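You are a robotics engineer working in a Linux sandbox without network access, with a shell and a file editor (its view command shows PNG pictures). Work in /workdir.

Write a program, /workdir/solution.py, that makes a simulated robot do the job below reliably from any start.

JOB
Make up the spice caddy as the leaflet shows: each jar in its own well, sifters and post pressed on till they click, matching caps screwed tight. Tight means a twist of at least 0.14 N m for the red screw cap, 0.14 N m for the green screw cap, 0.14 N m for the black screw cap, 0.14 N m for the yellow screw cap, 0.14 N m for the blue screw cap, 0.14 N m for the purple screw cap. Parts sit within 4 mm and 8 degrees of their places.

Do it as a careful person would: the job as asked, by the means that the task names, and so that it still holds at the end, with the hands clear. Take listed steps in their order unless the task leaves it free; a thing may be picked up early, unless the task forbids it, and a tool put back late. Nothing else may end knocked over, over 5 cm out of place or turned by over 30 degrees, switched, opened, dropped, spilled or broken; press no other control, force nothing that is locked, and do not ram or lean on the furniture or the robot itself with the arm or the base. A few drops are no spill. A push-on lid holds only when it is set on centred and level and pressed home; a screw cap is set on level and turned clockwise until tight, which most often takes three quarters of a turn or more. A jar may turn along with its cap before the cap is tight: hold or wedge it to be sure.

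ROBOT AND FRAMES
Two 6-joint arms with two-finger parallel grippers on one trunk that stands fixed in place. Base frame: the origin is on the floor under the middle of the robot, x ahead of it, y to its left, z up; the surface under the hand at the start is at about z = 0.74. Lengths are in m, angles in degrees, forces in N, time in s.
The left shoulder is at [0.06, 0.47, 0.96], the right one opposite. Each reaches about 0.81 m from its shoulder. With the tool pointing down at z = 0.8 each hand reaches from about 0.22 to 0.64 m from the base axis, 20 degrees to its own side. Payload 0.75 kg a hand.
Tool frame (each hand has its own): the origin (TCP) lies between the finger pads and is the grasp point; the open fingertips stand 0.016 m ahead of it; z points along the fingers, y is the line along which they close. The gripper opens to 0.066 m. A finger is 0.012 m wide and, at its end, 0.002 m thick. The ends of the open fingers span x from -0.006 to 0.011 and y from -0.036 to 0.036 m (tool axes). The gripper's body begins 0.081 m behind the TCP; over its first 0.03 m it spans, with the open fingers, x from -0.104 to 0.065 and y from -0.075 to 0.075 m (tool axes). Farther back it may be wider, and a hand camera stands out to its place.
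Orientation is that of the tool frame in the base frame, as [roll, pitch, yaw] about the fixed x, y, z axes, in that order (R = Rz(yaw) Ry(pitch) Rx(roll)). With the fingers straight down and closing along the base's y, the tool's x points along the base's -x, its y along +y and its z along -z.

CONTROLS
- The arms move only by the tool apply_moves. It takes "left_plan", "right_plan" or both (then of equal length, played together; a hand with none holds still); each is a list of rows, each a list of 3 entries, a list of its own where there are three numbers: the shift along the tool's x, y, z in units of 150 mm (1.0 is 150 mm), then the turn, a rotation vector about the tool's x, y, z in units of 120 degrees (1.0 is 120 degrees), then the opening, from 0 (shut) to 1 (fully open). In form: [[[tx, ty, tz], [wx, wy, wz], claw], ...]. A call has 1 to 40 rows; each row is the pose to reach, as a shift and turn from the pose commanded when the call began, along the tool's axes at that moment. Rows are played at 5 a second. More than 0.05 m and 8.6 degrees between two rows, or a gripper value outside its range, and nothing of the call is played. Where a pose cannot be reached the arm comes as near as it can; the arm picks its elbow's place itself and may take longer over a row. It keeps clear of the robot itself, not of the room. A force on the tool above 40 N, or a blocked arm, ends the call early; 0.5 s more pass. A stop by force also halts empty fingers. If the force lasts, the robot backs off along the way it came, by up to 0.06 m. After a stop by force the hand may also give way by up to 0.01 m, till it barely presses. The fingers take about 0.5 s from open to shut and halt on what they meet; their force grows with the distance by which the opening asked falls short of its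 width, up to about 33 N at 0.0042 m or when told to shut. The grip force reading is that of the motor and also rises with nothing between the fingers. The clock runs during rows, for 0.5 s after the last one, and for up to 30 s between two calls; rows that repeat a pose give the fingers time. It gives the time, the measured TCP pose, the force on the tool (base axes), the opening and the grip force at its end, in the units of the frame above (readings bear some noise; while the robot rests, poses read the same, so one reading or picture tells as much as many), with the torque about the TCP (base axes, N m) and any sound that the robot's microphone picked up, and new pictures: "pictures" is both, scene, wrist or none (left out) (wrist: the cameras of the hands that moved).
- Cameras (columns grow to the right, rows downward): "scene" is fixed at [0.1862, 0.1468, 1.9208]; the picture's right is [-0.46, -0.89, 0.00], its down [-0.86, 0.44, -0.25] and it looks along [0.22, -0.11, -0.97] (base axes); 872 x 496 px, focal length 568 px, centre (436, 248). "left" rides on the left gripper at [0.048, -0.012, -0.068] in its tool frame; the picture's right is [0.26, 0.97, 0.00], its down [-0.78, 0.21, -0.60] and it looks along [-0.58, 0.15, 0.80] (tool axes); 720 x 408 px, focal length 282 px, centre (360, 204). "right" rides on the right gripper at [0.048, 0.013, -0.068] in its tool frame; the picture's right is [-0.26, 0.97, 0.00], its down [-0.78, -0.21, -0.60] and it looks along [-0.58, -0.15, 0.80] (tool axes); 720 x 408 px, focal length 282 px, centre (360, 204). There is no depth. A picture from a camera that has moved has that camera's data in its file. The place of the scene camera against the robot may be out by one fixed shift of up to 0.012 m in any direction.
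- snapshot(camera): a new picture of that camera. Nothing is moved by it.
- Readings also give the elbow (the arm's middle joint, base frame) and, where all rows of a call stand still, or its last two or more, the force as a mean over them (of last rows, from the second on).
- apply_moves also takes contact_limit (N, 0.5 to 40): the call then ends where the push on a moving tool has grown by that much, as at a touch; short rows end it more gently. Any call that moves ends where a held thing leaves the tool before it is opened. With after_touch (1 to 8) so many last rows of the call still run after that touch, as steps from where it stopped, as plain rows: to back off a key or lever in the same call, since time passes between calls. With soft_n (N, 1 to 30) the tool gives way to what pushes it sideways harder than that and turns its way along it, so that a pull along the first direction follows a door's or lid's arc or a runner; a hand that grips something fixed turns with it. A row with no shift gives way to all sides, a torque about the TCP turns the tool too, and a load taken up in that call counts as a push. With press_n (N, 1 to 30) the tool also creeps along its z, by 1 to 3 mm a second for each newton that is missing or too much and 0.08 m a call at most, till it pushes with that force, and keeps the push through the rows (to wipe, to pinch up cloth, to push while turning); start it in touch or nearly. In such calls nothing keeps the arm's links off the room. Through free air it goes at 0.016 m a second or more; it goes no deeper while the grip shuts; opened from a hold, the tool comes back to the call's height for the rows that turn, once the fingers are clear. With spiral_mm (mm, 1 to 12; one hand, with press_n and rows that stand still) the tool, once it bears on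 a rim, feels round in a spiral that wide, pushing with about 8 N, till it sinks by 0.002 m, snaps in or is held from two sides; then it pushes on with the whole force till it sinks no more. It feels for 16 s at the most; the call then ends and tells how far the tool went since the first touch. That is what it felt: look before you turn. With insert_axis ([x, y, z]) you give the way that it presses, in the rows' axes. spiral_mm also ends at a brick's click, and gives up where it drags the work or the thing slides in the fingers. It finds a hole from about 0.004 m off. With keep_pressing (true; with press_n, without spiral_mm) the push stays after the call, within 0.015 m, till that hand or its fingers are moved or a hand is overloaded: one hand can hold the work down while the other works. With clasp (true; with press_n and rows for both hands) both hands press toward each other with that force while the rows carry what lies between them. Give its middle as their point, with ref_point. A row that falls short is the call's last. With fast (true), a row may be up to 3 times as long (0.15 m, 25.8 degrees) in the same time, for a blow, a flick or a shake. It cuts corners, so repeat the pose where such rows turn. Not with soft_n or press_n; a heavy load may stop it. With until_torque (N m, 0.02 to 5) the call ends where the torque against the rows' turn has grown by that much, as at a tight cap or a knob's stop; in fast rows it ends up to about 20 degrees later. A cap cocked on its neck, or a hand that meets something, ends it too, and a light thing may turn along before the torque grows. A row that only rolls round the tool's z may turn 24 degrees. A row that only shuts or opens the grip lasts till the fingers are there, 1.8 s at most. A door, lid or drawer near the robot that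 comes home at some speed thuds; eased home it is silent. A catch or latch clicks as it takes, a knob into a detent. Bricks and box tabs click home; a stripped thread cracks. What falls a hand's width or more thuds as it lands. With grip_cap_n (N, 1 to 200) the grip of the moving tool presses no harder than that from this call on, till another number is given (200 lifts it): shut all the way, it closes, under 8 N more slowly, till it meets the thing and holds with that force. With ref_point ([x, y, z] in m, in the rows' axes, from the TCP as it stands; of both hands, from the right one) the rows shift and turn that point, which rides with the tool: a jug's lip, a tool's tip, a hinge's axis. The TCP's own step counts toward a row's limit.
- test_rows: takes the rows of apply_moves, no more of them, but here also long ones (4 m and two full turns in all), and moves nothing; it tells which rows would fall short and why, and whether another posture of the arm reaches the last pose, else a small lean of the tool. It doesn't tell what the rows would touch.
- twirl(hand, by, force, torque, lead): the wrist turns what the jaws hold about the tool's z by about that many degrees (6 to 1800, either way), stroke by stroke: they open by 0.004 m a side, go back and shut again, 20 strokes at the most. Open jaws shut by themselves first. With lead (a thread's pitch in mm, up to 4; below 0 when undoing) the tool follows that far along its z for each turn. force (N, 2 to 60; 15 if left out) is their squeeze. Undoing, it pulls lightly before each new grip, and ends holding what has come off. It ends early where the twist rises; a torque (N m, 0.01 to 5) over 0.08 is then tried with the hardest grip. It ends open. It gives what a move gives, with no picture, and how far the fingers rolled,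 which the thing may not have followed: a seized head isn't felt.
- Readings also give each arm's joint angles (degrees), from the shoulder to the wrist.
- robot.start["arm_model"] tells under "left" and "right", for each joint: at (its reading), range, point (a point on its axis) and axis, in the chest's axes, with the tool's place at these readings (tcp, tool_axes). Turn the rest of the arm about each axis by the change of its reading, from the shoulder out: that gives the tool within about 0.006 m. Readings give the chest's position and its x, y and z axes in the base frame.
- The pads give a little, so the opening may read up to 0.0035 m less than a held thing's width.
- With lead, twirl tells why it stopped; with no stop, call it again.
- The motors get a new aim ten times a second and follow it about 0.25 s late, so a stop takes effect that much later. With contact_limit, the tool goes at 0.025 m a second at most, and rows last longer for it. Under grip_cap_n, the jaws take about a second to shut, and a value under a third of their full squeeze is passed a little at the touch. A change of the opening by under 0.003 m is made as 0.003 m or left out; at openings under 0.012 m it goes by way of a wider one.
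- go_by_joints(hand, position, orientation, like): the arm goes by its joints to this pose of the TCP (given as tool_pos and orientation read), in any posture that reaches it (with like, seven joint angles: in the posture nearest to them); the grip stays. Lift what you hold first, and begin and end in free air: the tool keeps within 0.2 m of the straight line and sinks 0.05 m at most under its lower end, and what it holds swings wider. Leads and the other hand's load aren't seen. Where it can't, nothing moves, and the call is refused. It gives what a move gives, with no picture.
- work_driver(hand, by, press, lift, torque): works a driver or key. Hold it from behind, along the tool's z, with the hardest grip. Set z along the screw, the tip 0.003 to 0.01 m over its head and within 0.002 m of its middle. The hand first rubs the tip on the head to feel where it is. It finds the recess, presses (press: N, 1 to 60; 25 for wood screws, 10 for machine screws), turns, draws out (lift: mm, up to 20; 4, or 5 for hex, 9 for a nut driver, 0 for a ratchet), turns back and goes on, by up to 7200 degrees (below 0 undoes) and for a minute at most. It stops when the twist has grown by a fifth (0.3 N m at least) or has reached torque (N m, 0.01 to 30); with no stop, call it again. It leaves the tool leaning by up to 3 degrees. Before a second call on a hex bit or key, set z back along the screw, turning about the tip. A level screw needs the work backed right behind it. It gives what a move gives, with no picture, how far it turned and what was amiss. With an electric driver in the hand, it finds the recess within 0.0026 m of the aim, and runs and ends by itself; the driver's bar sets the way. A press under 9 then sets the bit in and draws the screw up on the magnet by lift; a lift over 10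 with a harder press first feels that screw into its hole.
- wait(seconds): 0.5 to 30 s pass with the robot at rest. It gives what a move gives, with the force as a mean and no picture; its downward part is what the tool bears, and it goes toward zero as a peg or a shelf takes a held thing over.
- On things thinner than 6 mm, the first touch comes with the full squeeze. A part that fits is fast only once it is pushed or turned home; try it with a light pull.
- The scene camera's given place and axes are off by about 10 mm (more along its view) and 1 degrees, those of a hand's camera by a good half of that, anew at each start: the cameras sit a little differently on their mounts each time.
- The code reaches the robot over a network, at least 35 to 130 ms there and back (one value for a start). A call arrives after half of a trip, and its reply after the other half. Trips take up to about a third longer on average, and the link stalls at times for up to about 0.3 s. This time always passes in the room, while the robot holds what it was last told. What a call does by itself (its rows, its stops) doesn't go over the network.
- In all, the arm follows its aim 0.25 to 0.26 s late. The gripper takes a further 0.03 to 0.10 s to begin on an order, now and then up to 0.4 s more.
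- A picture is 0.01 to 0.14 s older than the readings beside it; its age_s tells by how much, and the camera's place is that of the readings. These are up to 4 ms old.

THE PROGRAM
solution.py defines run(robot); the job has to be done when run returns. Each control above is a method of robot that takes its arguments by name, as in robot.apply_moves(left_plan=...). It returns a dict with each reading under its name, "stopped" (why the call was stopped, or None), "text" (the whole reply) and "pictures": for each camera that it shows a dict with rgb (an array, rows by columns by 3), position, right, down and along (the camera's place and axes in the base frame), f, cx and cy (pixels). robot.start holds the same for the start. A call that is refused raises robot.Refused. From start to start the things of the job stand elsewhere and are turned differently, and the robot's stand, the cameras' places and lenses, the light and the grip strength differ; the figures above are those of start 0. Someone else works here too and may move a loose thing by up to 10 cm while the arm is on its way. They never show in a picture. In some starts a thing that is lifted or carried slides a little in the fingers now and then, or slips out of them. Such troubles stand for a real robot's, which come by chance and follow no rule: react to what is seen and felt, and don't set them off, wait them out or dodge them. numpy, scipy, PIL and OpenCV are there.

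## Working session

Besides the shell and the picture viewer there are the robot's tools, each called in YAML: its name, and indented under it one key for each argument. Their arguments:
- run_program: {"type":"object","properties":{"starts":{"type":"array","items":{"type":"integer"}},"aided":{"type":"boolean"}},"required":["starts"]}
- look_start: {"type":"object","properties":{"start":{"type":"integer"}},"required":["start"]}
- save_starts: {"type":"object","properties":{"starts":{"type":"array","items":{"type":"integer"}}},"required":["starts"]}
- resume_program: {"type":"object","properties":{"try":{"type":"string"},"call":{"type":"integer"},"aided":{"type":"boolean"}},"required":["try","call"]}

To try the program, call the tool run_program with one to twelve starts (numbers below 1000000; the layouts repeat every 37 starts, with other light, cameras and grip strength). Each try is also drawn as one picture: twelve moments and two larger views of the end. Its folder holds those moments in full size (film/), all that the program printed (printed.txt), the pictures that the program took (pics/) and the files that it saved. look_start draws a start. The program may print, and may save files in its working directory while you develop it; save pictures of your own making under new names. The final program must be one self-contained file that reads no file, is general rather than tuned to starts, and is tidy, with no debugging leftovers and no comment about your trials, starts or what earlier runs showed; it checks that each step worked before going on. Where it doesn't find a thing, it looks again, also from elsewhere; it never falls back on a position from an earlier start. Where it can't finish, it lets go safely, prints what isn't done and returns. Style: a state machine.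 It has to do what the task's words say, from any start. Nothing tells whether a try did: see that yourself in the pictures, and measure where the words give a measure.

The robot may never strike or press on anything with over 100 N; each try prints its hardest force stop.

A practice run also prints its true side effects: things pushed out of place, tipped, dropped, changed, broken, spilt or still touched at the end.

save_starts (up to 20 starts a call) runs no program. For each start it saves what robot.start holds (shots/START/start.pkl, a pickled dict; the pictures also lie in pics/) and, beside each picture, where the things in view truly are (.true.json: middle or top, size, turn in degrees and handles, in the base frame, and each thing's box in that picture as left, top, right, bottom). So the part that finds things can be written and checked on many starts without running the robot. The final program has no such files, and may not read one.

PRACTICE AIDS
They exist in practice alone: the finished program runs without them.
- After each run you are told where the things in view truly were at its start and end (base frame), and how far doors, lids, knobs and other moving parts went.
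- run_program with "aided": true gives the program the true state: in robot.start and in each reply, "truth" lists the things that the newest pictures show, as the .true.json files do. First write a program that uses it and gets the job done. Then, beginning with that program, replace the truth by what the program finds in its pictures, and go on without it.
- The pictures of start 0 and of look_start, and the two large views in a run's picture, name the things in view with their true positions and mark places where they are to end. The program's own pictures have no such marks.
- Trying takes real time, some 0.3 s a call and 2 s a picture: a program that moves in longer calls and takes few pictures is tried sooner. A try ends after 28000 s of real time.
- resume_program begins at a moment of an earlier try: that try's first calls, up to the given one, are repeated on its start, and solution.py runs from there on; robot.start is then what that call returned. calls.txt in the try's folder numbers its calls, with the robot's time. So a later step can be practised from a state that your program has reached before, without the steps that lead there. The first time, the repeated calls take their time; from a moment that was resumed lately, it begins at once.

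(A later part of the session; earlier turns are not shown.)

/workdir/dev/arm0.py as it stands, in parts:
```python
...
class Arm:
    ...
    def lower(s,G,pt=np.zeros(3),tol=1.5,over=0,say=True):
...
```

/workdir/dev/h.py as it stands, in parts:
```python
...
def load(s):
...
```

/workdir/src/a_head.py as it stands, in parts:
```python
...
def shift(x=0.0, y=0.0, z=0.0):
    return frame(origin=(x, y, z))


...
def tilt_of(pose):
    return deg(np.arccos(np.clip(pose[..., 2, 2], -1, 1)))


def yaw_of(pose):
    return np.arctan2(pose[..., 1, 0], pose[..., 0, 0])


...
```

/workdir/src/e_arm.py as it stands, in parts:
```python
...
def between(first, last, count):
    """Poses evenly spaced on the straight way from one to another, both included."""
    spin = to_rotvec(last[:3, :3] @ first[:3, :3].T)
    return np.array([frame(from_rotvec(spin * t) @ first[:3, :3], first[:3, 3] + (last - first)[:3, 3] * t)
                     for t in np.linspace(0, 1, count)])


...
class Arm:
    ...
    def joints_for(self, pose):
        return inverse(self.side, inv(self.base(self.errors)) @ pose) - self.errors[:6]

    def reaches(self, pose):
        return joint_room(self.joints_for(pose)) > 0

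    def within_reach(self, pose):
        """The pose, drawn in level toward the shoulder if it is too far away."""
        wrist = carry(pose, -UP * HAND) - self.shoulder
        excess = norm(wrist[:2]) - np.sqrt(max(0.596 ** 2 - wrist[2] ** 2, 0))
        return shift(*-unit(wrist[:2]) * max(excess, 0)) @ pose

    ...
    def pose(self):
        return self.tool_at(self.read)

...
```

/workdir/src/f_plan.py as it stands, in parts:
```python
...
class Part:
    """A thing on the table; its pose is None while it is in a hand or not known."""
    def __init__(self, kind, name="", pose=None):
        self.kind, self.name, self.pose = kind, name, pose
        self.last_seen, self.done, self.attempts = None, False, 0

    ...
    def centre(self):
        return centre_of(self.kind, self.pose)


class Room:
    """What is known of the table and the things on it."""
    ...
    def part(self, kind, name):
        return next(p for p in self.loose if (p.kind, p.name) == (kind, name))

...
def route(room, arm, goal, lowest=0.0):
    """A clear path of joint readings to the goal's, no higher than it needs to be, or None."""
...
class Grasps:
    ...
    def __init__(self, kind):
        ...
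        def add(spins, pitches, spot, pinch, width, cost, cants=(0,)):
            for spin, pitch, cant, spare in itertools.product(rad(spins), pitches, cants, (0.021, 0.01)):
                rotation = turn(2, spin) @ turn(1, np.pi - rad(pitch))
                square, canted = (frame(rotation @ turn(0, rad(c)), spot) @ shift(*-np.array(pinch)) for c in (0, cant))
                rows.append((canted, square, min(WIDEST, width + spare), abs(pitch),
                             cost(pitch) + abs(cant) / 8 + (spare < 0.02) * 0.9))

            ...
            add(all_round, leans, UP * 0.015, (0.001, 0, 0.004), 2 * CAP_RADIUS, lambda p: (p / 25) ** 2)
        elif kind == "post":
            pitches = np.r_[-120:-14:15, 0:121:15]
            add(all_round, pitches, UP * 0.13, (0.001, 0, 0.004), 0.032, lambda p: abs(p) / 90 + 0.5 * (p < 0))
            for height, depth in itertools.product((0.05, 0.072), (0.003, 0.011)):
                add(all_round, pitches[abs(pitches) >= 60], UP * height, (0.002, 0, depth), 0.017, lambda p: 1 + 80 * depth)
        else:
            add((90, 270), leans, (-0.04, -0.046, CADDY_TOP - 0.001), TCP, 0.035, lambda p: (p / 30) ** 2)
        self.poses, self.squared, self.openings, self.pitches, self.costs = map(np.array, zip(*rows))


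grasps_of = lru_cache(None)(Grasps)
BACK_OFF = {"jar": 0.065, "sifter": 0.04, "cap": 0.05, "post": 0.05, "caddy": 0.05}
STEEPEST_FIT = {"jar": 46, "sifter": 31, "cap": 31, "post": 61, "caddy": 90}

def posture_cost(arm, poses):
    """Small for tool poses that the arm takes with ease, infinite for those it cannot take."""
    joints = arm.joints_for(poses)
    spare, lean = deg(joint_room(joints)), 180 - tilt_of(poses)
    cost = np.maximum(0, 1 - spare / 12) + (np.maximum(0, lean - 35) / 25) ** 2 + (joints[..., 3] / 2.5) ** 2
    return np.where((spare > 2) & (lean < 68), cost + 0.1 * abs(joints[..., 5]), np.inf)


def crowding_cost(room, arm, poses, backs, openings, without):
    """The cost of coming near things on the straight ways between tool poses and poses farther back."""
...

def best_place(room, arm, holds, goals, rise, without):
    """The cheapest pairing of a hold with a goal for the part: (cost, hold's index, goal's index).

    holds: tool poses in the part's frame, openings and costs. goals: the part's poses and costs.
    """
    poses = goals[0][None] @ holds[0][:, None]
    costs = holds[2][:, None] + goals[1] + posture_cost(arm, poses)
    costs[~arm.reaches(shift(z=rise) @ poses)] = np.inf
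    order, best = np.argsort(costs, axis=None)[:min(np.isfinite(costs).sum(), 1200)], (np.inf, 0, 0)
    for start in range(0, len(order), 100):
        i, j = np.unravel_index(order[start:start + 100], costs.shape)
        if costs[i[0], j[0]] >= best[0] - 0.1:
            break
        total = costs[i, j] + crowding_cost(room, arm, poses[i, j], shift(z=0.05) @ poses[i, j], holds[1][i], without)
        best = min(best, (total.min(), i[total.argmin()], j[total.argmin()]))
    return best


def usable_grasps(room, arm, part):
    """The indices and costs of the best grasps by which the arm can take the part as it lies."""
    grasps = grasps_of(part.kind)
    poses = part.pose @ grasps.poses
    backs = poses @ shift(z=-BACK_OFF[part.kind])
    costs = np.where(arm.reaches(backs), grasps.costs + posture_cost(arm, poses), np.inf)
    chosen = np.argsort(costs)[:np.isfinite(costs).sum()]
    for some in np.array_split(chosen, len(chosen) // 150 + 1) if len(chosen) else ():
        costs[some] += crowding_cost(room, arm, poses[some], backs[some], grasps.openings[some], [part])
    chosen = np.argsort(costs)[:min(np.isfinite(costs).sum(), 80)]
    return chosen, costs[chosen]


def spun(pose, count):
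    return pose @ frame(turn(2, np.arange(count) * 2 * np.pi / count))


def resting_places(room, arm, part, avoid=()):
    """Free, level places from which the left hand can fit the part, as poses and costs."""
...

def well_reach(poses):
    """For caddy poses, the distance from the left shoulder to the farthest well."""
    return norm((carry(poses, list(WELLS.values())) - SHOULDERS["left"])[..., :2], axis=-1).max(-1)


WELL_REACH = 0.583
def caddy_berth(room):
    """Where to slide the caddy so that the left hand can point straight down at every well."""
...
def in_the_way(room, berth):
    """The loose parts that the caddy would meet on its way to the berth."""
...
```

```bash
cd /workdir; python3 - <<'EOF'
s=open('src/f_plan.py').read()
s=s.replace('''def well_reach(poses):''','''def seated_poses(kind, seat):
    poses = spun(seat, {"jar": 4, "caddy": 1}.get(kind, 24))
    return poses, np.zeros(len(poses))


def plan_move(room, arms, part, seat, avoid=()):
    """How to take the part to its seat, or else to a handier place: (arm, grasp's index, seat or None)."""
    grasps, plans = grasps_of(part.kind), []
    usable = [(arm, *usable_grasps(room, arm, part)) for arm in arms]
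    for to_seat in (True, False) if seat is not None else (False,):
        for arm, chosen, costs in (u for u in usable if len(u[1])):
            if to_seat:
                costs = np.where(grasps.pitches[chosen] < STEEPEST_FIT[part.kind], costs, np.inf)
            cost, i, _ = best_place(room, arm, part, (grasps.squared[chosen], grasps.widths[chosen], costs),
                                    seat if to_seat else None, avoid)
            if np.isfinite(cost):
                plans.append((cost, arm, chosen[i], seat if to_seat else None))
        if part.kind == "caddy" or (plans and (part.moves or min(plan[0] for plan in plans) < 4)):
            break
    D("plans", str(part), [(round(float(c), 1), a.side, int(grasps.pitches[g]), s is not None) for c, a, g, s in plans])  #D
    return min(plans, key=lambda plan: plan[0])[1:] if plans else None


def well_reach(poses):''')
a=s.index('def best_place');b=s.index('def usable_grasps')
s=s[:a]+'''def best_place(room, arm, part, holds, seat, avoid=()):
    """The cheapest way to put a part on its seat, or else down: (cost, hold's index, the part's pose).

    holds are tool poses in the part's frame, with the widths and the costs of these grips.
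    """
    goals, prices = resting_places(room, arm, part, avoid) if seat is None else seated_poses(part.kind, seat)
    without = [part] + [p for p in room.loose if seat is not None and p.done and p.name == part.name]
    poses = goals[None] @ holds[0][:, None]
    costs = holds[2][:, None] + prices + posture_cost(arm, poses)
    costs[~arm.reaches(shift(z=0.012 + SINK[part.kind] * (seat is not None)) @ poses)] = np.inf
    order, best = np.argsort(costs, axis=None)[:min(np.isfinite(costs).sum(), 1200)], (np.inf, 0, None)
    for start in range(0, len(order), 100):
        i, j = np.unravel_index(order[start:start + 100], costs.shape)
        if costs[i[0], j[0]] >= best[0] - 0.1:
            break
        total = costs[i, j] + crowding_cost(room, arm, poses[i, j], shift(z=0.05) @ poses[i, j], holds[1][i] + 0.01, without)
        if total.min() < best[0]:
            best = total.min(), i[total.argmin()], goals[j[total.argmin()]]
    return best


'''+s[b:]
s=s.replace('''STEEPEST_FIT =''','''SINK = {"jar": CADDY_TOP - WELL_FLOOR, "sifter": 0.009, "cap": 0.018, "post": PIN_TOP - CADDY_TOP, "caddy": 0.0}
STEEPEST_FIT =''')
s=s.replace("rows.append((canted, square, min(WIDEST","rows.append((canted, square, width, min(WIDEST").replace("self.poses, self.squared, self.openings,","self.poses, self.squared, self.widths, self.openings,")
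s=s.replace("self.last_seen, self.done, self.attempts = None, False, 0","self.last_seen, self.done, self.moves, self.failures = None, False, 0, 0")
open('src/f_plan.py','w').write(s)
EOF
cat > dev/p1.py <<'EOF'
import pickle,sys,time,glob,json
from types import SimpleNamespace as NS
D=lambda *a:V and print(*a);V='v' in sys.argv
for f in sorted(glob.glob('/workdir/src/[a-f]_*.py')): exec(compile(open(f).read(),f,'exec'))
np.set_printoptions(suppress=True,linewidth=200)
R=pickle.load(open('dev/rooms.pkl','rb'));st=pickle.load(open('shots/0/start.pkl','rb'))
def sim(room):
    arms=[Arm(NS(start=st),h) for h in SHOULDERS];out=[]
    def go(arm,G):
        q=arm.joints_for(arm.within_reach(G));p=route(room,arm,q);arm.read=q
        if p is None: out.append('NOROUTE')
    def move(part,seat,avoid=()):
        part.last_seen=part.centre;p=plan_move(room,arms,part,seat,avoid)
        if p is None: out.append(f'FAIL {part} {part.centre.round(2)} t{tilt_of(part.pose):.0f}');part.pose=seat if part.kind=='caddy' or seat is not None else None;return True
        arm,g,s=p;G=grasps_of(part.kind);arm.width=G.openings[g];arm.claw=arm.width/WIDEST;go(arm,part.pose@G.poses[g]@shift(z=-BACK_OFF[part.kind]))
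        if part.kind=='caddy': part.pose=seat;out.append(f'caddy{G.pitches[g]}');return True
        arm.read=arm.joints_for(arm.within_reach(shift(z=.03)@part.pose@G.poses[g]));part.pose=None;arm.held=part;arm.in_hand=inv(G.squared[g]);arm.width=G.widths[g];arm.claw=0
        c,_,goal=best_place(room,arm,part,(G.squared[[g]],G.widths[[g]],np.zeros(1)),s,avoid)
        go(arm,shift(z=.025+SINK[part.kind]*(s is not None))@goal@G.squared[g]);arm.held=None;part.pose=goal;part.moves+=1
        arm.read=arm.joints_for(arm.within_reach(goal@G.squared[g]@shift(z=-BACK_OFF[part.kind])))
        out.append(f"{part.kind[0]}{part.name[:2].lower() if part.kind=='jar' else ''}{arm.side[0].upper()}{G.pitches[g]}{'' if s is not None else '>' if tilt_of(goal)<5 else '_'}");return s is not None
    if well_reach(room.caddy.pose)>WELL_REACH:
        b=caddy_berth(room)
        if b is None: return 'NO BERTH'
        out.append(f'{(b-room.caddy.pose)[:2,3].round(2)} {deg(yaw_of(b)-yaw_of(room.caddy.pose)):.0f} r{well_reach(b):.3f}')
        tr=between(room.caddy.pose,b,4)
        for p in in_the_way(room,b): move(p,None,tr)
        move(room.caddy,b)
    for p in room.loose:
        seat=room.caddy.pose@shift(*WELLS.get(p.name,np.zeros(3))+UP*dict(jar=WELL_FLOOR,sifter=.105,cap=.099,post=CADDY_TOP)[p.kind])
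        if p.pose is None: p.pose=seat
        else:
            for i in range(4):
                if move(p,seat): break
        p.done=True
    return ' '.join(out)
for s,r in R.items():
    if sys.argv[1:] and str(s) not in sys.argv: continue
    room=Room();room.front,room.wall=r['edges'];room.leaflet.pose=r['leaflet'];room.pads=[Part('pad',pose=p) for p in r['pads']]
    for k,n,p in r['parts']: (room.caddy if k=='caddy' else room.part(k,n)).pose=p
    t=time.time();print(s,sim(room),'%.0fs'%(time.time()-t))
EOF
python3 dev/p1.py
```

```text
38 [-0.15  0.05] 0 r0.570 jpeL45> cL10> caddy10 jonL0 jsaL105_ jsaL45 jmuL0 jpeL0 NOROUTE jthL0 jpaL120_ jpaL45 sR20 sR10> sL10 sR0> sL10 sR10 sR20 cL0 cR10> cL20 cR0> cL20 cR20 cR20 cR10> cL20 pL45 14s
39 [-0.1   0.07] 0 r0.572 jonL0> jsaL30> NOROUTE pL90_ NOROUTE caddy0 jonL0 jsaL0 jpeL0 jthL105_ jthL45 jpaL120_ jpaL45 sR0> sL0 sR10> sL0 sR0> sL0 sL0 sR0> sL0 sR0> sL0 cR42> cL0 cR42> cL0 cR0> cL0 cR20 cL10 cR0> cL0 pL75_ pL75_ pL75_ pL75_ 21s
44 [-0.16  0.08] -0 r0.572 NOROUTE jonL90_ NOROUTE jthL0> jpaL0> sL0> caddy10 NOROUTE jonL75_ jonL75_ jonL75_ jonL75_ jsaL0 jmuL0 jpeL30 jthL0 jpaL0 sR20 sR0> sL20 sL30 sL0 cR20 cR0> cL20 cR0> cL20 cR30 cR0> cL20 cR30> cL20 pL90_ pL90_ pL90_ pL90_ 16s
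45 [-0.07  0.08] 0 r0.569 jsaL0> jpeL0> jthL0> caddy0 jonL0 jsaL0 jmuL0 jpeL0 jthL0 jpaL105_ NOROUTE NOROUTE jpaL45 sR10> sL10 sR0> sL20 sR10> sL10 sR20 sL10 sR20> sL10 cR20> cL10 cL0 cR0> cL0 cR20 cR0> cL0 cR10> cL0 pL45 17s
46 [-0.07  0.08] 0 r0.571 jsaL0> caddy0 jonL120_ jonL75_ NOROUTE jonL45 jsaL0 jpeL0 jthL120_ jthL45 jpaL0 sR0> sL20 sL0 sL0 sR20 cR0> cL0 cR0> cL0 cR0> cL0 cR30 cR10> cL0 cR0> cL0 pL90_ pL90_ pL90_ pL90_ 19s
48 [-0.11  0.02] 0 r0.569 jonL0> jsaL0> jpeL0> caddy0 jonL0 jsaL0 jpeL0 jthL0 jpaL0 sR20 sR0> sL10 sR0> sL10 sR10 sR20 sR10> sL10 cR20 cR0> cL10 cR0> cL10 cR10 cR30 cR10> cL10 pL120_ pL90_ pL90_ pL90_ 16s
50 [-0.15  0.07] 1 r0.573 jthL0> jpaL0> sL10> caddy10 jsaL0 jmuL0 jthL0 jpaL0 sR20 sR0> sL10 sL0 sR10 sR30 sR0> sL10 cR20 cR30> cL10 cR0> cL10 cR10 cR20 pL90_ pL60 15s
54 [-0.18  0.09] -12 r0.571 jpeL0> jthL0> sR0> caddy20 jonL0 jsaL0 jmuL0 NOROUTE jpeL0 jthL0 jpaL15 sR20 sR0> sL20 sR0> sL20 sR10 sL20 cR20 cR10> cL20 cR0> cL20 cR10 cR30 cR30> cL20 pL75_ pL45 15s
57 [-0.12  0.03] 0 r0.568 jonL0> sL0> NOROUTE caddy0 jonL0 jsaL0 jmuL0 jpeL30 jthL0 jpaL105_ jpaL45 sR20 sR0> sL10 sR10> sL10 sL0 sR0> sL10 cR20 cR0> cL10 cR0> cL10 cR10 cR10> cL10 cR10> cL10 pL90_ pL105_ pL105_ pL105_ 22s
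60 [-0.11  0.1 ] 0 r0.571 jsaL0> jthL60> jpaL0> sL0> cR0> FAIL post [0.59 0.22 0.76] t90 caddy10 jonL0 jsaL0 jmuL0 NOROUTE jpeL0 jthL0 jpaL0 sR0> sL20 sR10> sL20 sR0> sL20 sR10 sL0 sL20 cR0> cL20 cR30> cL20 cR0> cL20 cR10 cR0> cL20 cL10 18s
```

```bash
cd /workdir && ls && wc -l src/*
```

```text
dev
pics
runs
shots
solution.py
src
start0
v
  154 src/a_head.py
  175 src/b_print.py
  333 src/c_fit.py
  202 src/d_find.py
  182 src/e_arm.py
  374 src/f_plan.py
 1420 total
```

```bash
cd /workdir && cat src/a_head.py src/b_print.py
```

```text
"""Makes up the spice caddy: six jars, six sifters, six caps and the post, in the leaflet's order.

The hand cameras find every part by its print or outline and calibrate the arms on the way.
The left hand does all the fitting, straight from above; the caddy is slid within its reach
first, and parts that it cannot take as they lie are stood up or passed over the table.
"""
import itertools
from functools import lru_cache

import cv2
import numpy as np
from numpy.linalg import inv, norm

cv2.setNumThreads(1)
rad, deg = np.radians, np.degrees

TABLE = 0.74
TABLE_WIDTH = 1.2
PAD, PAD_HALF = 0.01, np.array([0.165, 0.115])
LEAFLET_HALF, LEAFLET_LEAN = (0.15, 0.21), rad(34)
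SPICES = ("ONION", "SALT", "MUSTARD", "PEPPER", "THYME", "PAPRIKA")
WELLS = {spice: np.array([0.08 - 0.08 * (i % 3), 0.046 if i < 3 else -0.046, 0.0])
         for i, spice in enumerate(SPICES)}
CADDY_HALF = np.array([0.125, 0.095])
CADDY_TOP, WELL_FLOOR, PIN_TOP = 0.0368, 0.010, 0.058
JAR_HALF, JAR_BODY, JAR_TOP = 0.0218, 0.083, 0.104
SIFTER_RADIUS, SIFTER_TOP = 0.019, 0.012
CAP_RADIUS, CAP_TOP = 0.0228, 0.026
POST_PROFILE = ((0, .0162), (.023, .0162), (.034, .0092), (.11, .0081), (.115, .011), (.12, .0145),
                (.125, .0163), (.136, .016), (.141, .013), (.1435, .007), (.1445, .002))
POST_TOP = POST_PROFILE[-1][0]
UP = np.array([0.0, 0.0, 1.0])


# ---------------------------------------------------------------- geometry

def turn(axis, angle):
    """Rotation matrices about a coordinate axis (0, 1 or 2), for one angle or an array."""
    i, j = (axis + 1) % 3, (axis + 2) % 3
    out = np.zeros(np.shape(angle) + (3, 3))
    out[..., axis, axis] = 1
    out[..., i, i] = out[..., j, j] = np.cos(angle)
    out[..., j, i] = np.sin(angle)
    out[..., i, j] = -out[..., j, i]
    return out


def frame(rotation=np.eye(3), origin=(0, 0, 0)):
    shape = np.broadcast_shapes(np.shape(rotation)[:-2], np.shape(origin)[:-1])
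    out = np.zeros(shape + (4, 4))
    out[..., :3, :3], out[..., :3, 3], out[..., 3, 3] = rotation, origin, 1
    return out


def shift(x=0.0, y=0.0, z=0.0):
    return frame(origin=(x, y, z))


def carry(pose, points):
    """Points given in a frame (or in each of several), in the frame's parent."""
    points = np.asarray(points, float)
    if points.ndim == 1:
        return pose[..., :3, :3] @ points + pose[..., :3, 3]
    return points @ np.swapaxes(pose[..., :3, :3], -1, -2) + pose[..., None, :3, 3]


def unit(v):
    return v / (norm(v, axis=-1, keepdims=True) + 1e-12)


def from_rotvec(v):
    return cv2.Rodrigues(np.array(v, float))[0]


def to_rotvec(rotation):
    skew = (rotation - rotation.T)[[2, 0, 1], [1, 2, 0]] / 2
    return unit(skew) * np.arctan2(norm(skew), (np.trace(rotation) - 1) / 2)


def from_twist(v):
    return frame(from_rotvec(v[:3]), v[3:6])


def to_twist(pose):
    return np.r_[to_rotvec(pose[:3, :3]), pose[:3, 3]]


def swing(a, b):
    """The least rotation that takes the direction a to the direction b."""
    axis = np.cross(a, b)
    return from_rotvec(unit(axis) * np.arctan2(norm(axis), np.dot(a, b)))


def tilt_of(pose):
    return deg(np.arccos(np.clip(pose[..., 2, 2], -1, 1)))


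def yaw_of(pose):
    return np.arctan2(pose[..., 1, 0], pose[..., 0, 0])


def levelled(pose):
    """The pose turned so that its most nearly vertical axis is vertical."""
    k = np.argmax(abs(pose[2, :3]))
    return frame(swing(pose[:3, k], UP * np.sign(pose[2, k])) @ pose[:3, :3], pose[:3, 3])


def grid(*axes):
    return np.stack(np.meshgrid(*axes, indexing="ij"), -1).reshape(-1, len(axes))


# ---------------------------------------------------------------- kinematics

SHOULDERS = {"left": np.array([0.06, 0.47, 0.96]), "right": np.array([0.06, -0.47, 0.96])}
UPPER_ARM, FOREARM, HAND = np.array([0.05955, 0.0, 0.3]), 0.3, 0.199744
FLANGE = np.array([[0.0, 0, 1], [0, 1, 0], [-1, 0, 0]])
JOINT_LOW, JOINT_HIGH = rad([-170, -95, 26, -165, 14, -166]), rad([170, 65, 168, 165, 119, 166])


def pointing(yaw, lean=0.0, roll=0.0):
    """The tool pointing down, leant outward along the heading yaw and rolled about its z."""
    return turn(2, yaw) @ turn(1, np.pi - lean) @ turn(2, roll)


def elbow_of(side, q):
    return SHOULDERS[side] + turn(2, q[..., 0]) @ turn(1, q[..., 1]) @ UPPER_ARM


def forward(side, q):
    fore = turn(2, q[..., 0]) @ turn(1, q[..., 1] + q[..., 2] - np.pi / 2)
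    tool = fore @ turn(0, q[..., 3]) @ turn(1, q[..., 4]) @ turn(0, q[..., 5]) @ FLANGE
    return frame(tool, elbow_of(side, q) + fore[..., 0] * FOREARM + tool[..., 2] * HAND)


def inverse(side, pose):
    """Joint angles for tool poses; out of reach the arm comes out straight, past its limits."""
    wrist = pose[..., :3, 3] - pose[..., :3, 2] * HAND - SHOULDERS[side]
    span, upper = norm(wrist, axis=-1), norm(UPPER_ARM)
    waist, rise = np.arctan2(wrist[..., 1], wrist[..., 0]), np.arcsin(wrist[..., 2] / span)
    near = np.arccos(np.clip((upper ** 2 + span ** 2 - FOREARM ** 2) / (2 * upper * span), -1, 1))
    far = np.arccos(np.clip((FOREARM ** 2 + span ** 2 - upper ** 2) / (2 * FOREARM * span), -1, 1))
    lift = np.pi / 2 - rise - near - np.arctan2(UPPER_ARM[0], UPPER_ARM[2])
    rest = turn(1, rise - far) @ turn(2, -waist) @ pose[..., :3, :3] @ FLANGE.T
    return np.stack([waist, lift, far - rise + np.pi / 2 - lift,
                     np.arctan2(rest[..., 1, 0], -rest[..., 2, 0]),
                     np.arccos(np.clip(rest[..., 0, 0], -1, 1)),
                     np.arctan2(rest[..., 0, 1], rest[..., 0, 2])], -1)


def joint_room(q):
    """How far the joints are from the nearest limit."""
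    return np.minimum(q - JOINT_LOW, JOINT_HIGH - q).min(-1)


# ---------------------------------------------------------------- prints

# Bold sans capitals: the advance and the pen's strokes, in hundredths of the type size.
LETTERS = {
    "A": (72.2, "8,-4 35,72 37,72 64,-4|19,23 53,23"),
    "D": (72.2, "14,-4 14,72|14,63 36,63 48,60 57,51 61,35 57,19 48,9 37,5 14,5"),
    "E": (66.7, "14,-4 14,72|14,64 56,64|14,35 53,35|14,5 58,5"),
    "H": (72.2, "14,-4 14,72|58,-4 58,72|14,35 58,35"),
    "I": (27.8, "14,-4 14,72"),
    "K": (72.2, "14,-4 14,72|16,25 64,72|34,36 66,-4"),
    "L": (61.1, "14,-4 14,72|14,5 53,5"),
    "M": (83.3, "13,-4 13,72 18,72 42,2 65,72 70,72 70,-4"),
    "N": (72.2, "13,-4 13,72 59,-4 59,72"),
    "O": (77.8, "39,64 53,61 63,50 66,35 63,19 53,8 39,5 25,8 15,19 12,35 15,50 25,61 39,64"),
    "P": (66.7, "14,-4 14,72|14,63 39,63 50,60 56,52 56,42 50,33 39,30 14,30"),
    "R": (72.2, "14,-4 14,72|14,63 43,63 54,60 59,52 59,44 53,35 42,32 14,32|43,30 64,-4"),
    "S": (66.7, "54,53 48,61 34,64 20,62 12,53 15,44 25,38 44,33 53,27 56,18 49,8 34,4 19,7 10,16"),
    "T": (61.1, "30.5,-4 30.5,64|6,64 55,64"),
    "U": (72.2, "13,72 13,26 16,14 25,7 36,5 47,7 56,14 59,26 59,72"),
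    "Y": (66.7, "7,72 33,31 60,72|33,31 33,-4"),
}
KERNED, KERNING, LETTER_HEIGHT = ("PA", "TA", "LT"), 7.4, 68.8
DOTS, DOT_RING, DOT_RADIUS = "DOTS", 0.0094, 0.0019


@lru_cache(None)
def artwork(name):
    """A word in 200 px type, or the sifter's holes at 10 px a mm, light for light, centred."""
    if name == DOTS:
        art = np.full((281, 281), 255, np.uint8)
        spots = [(0, 0)] + list(turn(2, np.arange(8) * np.pi / 4)[:, :2, 0] * DOT_RING * 1e4)
        for x, y in spots:
            cv2.circle(art, (round(140 + x), round(140 + y)), round(DOT_RADIUS * 1e4), 0, -1)
        return art
    strokes, pen = [], 0.0
    for i, letter in enumerate(name):
        advance, path = LETTERS[letter]
        strokes += [np.array([p.split(",") for p in stroke.split()], float) + (pen, 0)
                    for stroke in path.split("|")]
        pen += advance - KERNING * (name[i:i + 2] in KERNED)
    half = np.array([round(pen) + 40, 130])
    art = np.zeros(2 * half[::-1] + 1, np.uint8)
    lines = [np.int32(np.round((s - (pen / 2, LETTER_HEIGHT / 2)) * (2, -2) + half)) for s in strokes]
    cv2.polylines(art, lines, False, 255, 26)
    art[abs(np.arange(len(art)) - half[1]) > LETTER_HEIGHT] = 0
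    return 255 - art if name == "MUSTARD" else art


@lru_cache(None)
def stencil(name):
    """The artwork at a tenth of its size, and the half extent of the part worth comparing."""
    art = cv2.GaussianBlur(np.float32(artwork(name)), (0, 0), 4)
    rows, columns = (np.array(art.shape) // 2) % 10
    small = np.ascontiguousarray(art[rows::10, columns::10])
    return small, np.array([12, 12] if name == DOTS else [small.shape[1] // 2 - 2, 9])


def slide(x, y):
    return np.array([[1.0, 0, x], [0, 1, y], [0, 0, 1]])


def mapped(homography, points):
    out = np.asarray(points, float) @ homography[:, :2].T + homography[:, 2]
    return out[..., :2] / out[..., 2:]


def cut_out(image, homography, half):
    """The part of the image that the homography puts within half of a plane's origin."""
    size = tuple(int(2 * h + 1) for h in half)
    return cv2.warpPerspective(image, homography @ slide(-half[0], -half[1]), size,
                               flags=cv2.INTER_LINEAR | cv2.WARP_INVERSE_MAP)


def as_seen(name, homography, blur):
    """The stencil, blurred as the camera blurs it under this view."""
    sheet, half = stencil(name)
    ends = mapped(homography, [(0, 0), (1, 0), (0, 1)])
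    taps = grid(np.arange(-7, 8), np.arange(-7, 8))[:, ::-1] @ (ends[1:] - ends[0])
    kernel = np.exp(-(taps ** 2).sum(1) / (2 * blur ** 2)).reshape(15, 15)
    return middle_of(cv2.filter2D(sheet, -1, kernel / kernel.sum()), half)


def middle_of(image, half):
    row, column = np.array(image.shape[:2]) // 2
    return image[row - half[1]:row + half[1] + 1, column - half[0]:column + half[0] + 1]


def standardised(rows):
    rows = np.float32(rows).reshape(len(rows), -1)
    return unit(rows - rows.mean(1, keepdims=True))


def peak_of(scores):
    """The best score and its place (x, y), to a fraction of a cell."""
    _, best, _, (x, y) = cv2.minMaxLoc(scores)
    if not (0 < x < scores.shape[1] - 1 and 0 < y < scores.shape[0] - 1):
        return 0.0, np.array([x, y], float)
    before, after = scores[[y, y - 1], [x - 1, x]], scores[[y, y + 1], [x + 1, x]]
    return best, (x, y) + 0.5 * (before - after) / (before + after - 2 * best - 1e-9)


STRIP = (24, 6)


@lru_cache(None)
def word_bank():
    """Every word as it may look in a strip cut along a blob: slanted, stretched, upside down."""
    strips, keys = [], []
    for name, flip, slant, length, offset in itertools.product(
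            SPICES, (1, -1), np.linspace(-1.2, 1.2, 9), (39, 41.5, 44), (-0.8, 0, 0.8)):
        sheet, half = stencil(name)
        to_sheet = np.array([[flip * 2 * (half[0] - 2.5) / length, flip * slant * 2, 0],
                             [0, flip * 2, 0], [0, 0, 1]]) @ slide(offset, 0)
        soft = cv2.GaussianBlur(np.pad(sheet, 30, "edge"), (0, 0), half[0] / 28, sigmaY=1.8)
        strips.append(cut_out(soft, slide(*np.array(soft.shape[::-1]) // 2) @ to_sheet, STRIP))
        keys.append((name, inv(to_sheet)))
    return standardised(strips), keys


def long_blobs(grey):
    """Maps from a strip to each light or dark blob that is shaped like a word."""
    blobs, finder = [], cv2.MSER_create(2, 20, 1200, 0.6)
    for blur, step in ((0.9, 1), (1.7, 1), (3.0, 2), (5.0, 3)):
        soft = cv2.GaussianBlur(grey, (0, 0), blur)[::step, ::step]
        for pixels in finder.detectRegions(np.uint8(255 * np.sqrt(soft / soft.max())))[0]:
            middle, axes, spread = cv2.PCACompute2(np.float32(pixels) * step, None)
            length, height = np.sqrt(12 * np.maximum(spread.ravel(), 0))
            if length > 14 and 2.3 * height < length < 16 * height:
                (x, y), (c, s) = middle[0], axes[0]
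                blobs.append(np.array([[c, -s, x], [s, c, y], [0, 0, 1]])
                             @ np.diag([length / 42, height / 7.5, 1]))
    return blobs


def read_words(grey, blur):
    """The spice names in a picture: (score, name, map from the stencil to the picture)."""
    blobs, (bank, keys), words = long_blobs(grey), word_bank(), []
    if not blobs:
        return words
    scores = standardised([cut_out(grey, blob, STRIP) for blob in blobs]) @ bank.T
    scores = scores.reshape(len(blobs), len(SPICES), -1)
    tried = []
    for flat in np.argsort(-scores.max(2), axis=None):
        i, j = divmod(flat, len(SPICES))
        if scores[i, j].max() < 0.68 or len(tried) > 150:
            break
        near = [k for k, spot in tried if abs(spot - blobs[i][:2, 2]).max() < 5]
        if near.count(j) >= 2 or len(near) >= 5:
            continue
        tried.append((j, blobs[i][:2, 2]))
        name, to_strip = keys[j * scores.shape[2] + scores[i, j].argmax()]
        words.append(aligned_word(grey, blur, name, blobs[i] @ to_strip))
    kept = []
    for word in sorted(words, key=lambda w: -w[0]):
        if word[0] > 0.62 and all(norm(word[2][:2, 2] - k[2][:2, 2]) > 8 for k in kept):
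            kept.append(word)
    return kept


def aligned_word(grey, blur, name, homography):
    """Aligns a word with the picture; the score is for the letters, not for the bar they form."""
    half = stencil(name)[1]
    try:
        _, warp = cv2.findTransformECC(
            as_seen(name, homography, blur), cut_out(grey, homography, half + 8),
            np.float32(slide(8, 8)[:2]), cv2.MOTION_AFFINE, (3, 15, 1e-3), None, 1)
    except cv2.error:
        return 0.0, name, homography
    homography = homography @ slide(*(-half - 8)) @ np.vstack([warp, (0, 0, 1)]) @ slide(*half)
    pair = np.float32([as_seen(name, homography, blur), cut_out(grey, homography, half)])
    whole, letters = standardised(pair), pair[:, :, 5:-5]
    letters = standardised(letters - letters.mean(2, keepdims=True))
    return float(min(whole[0] @ whole[1], letters[0] @ letters[1])), name, homography
```

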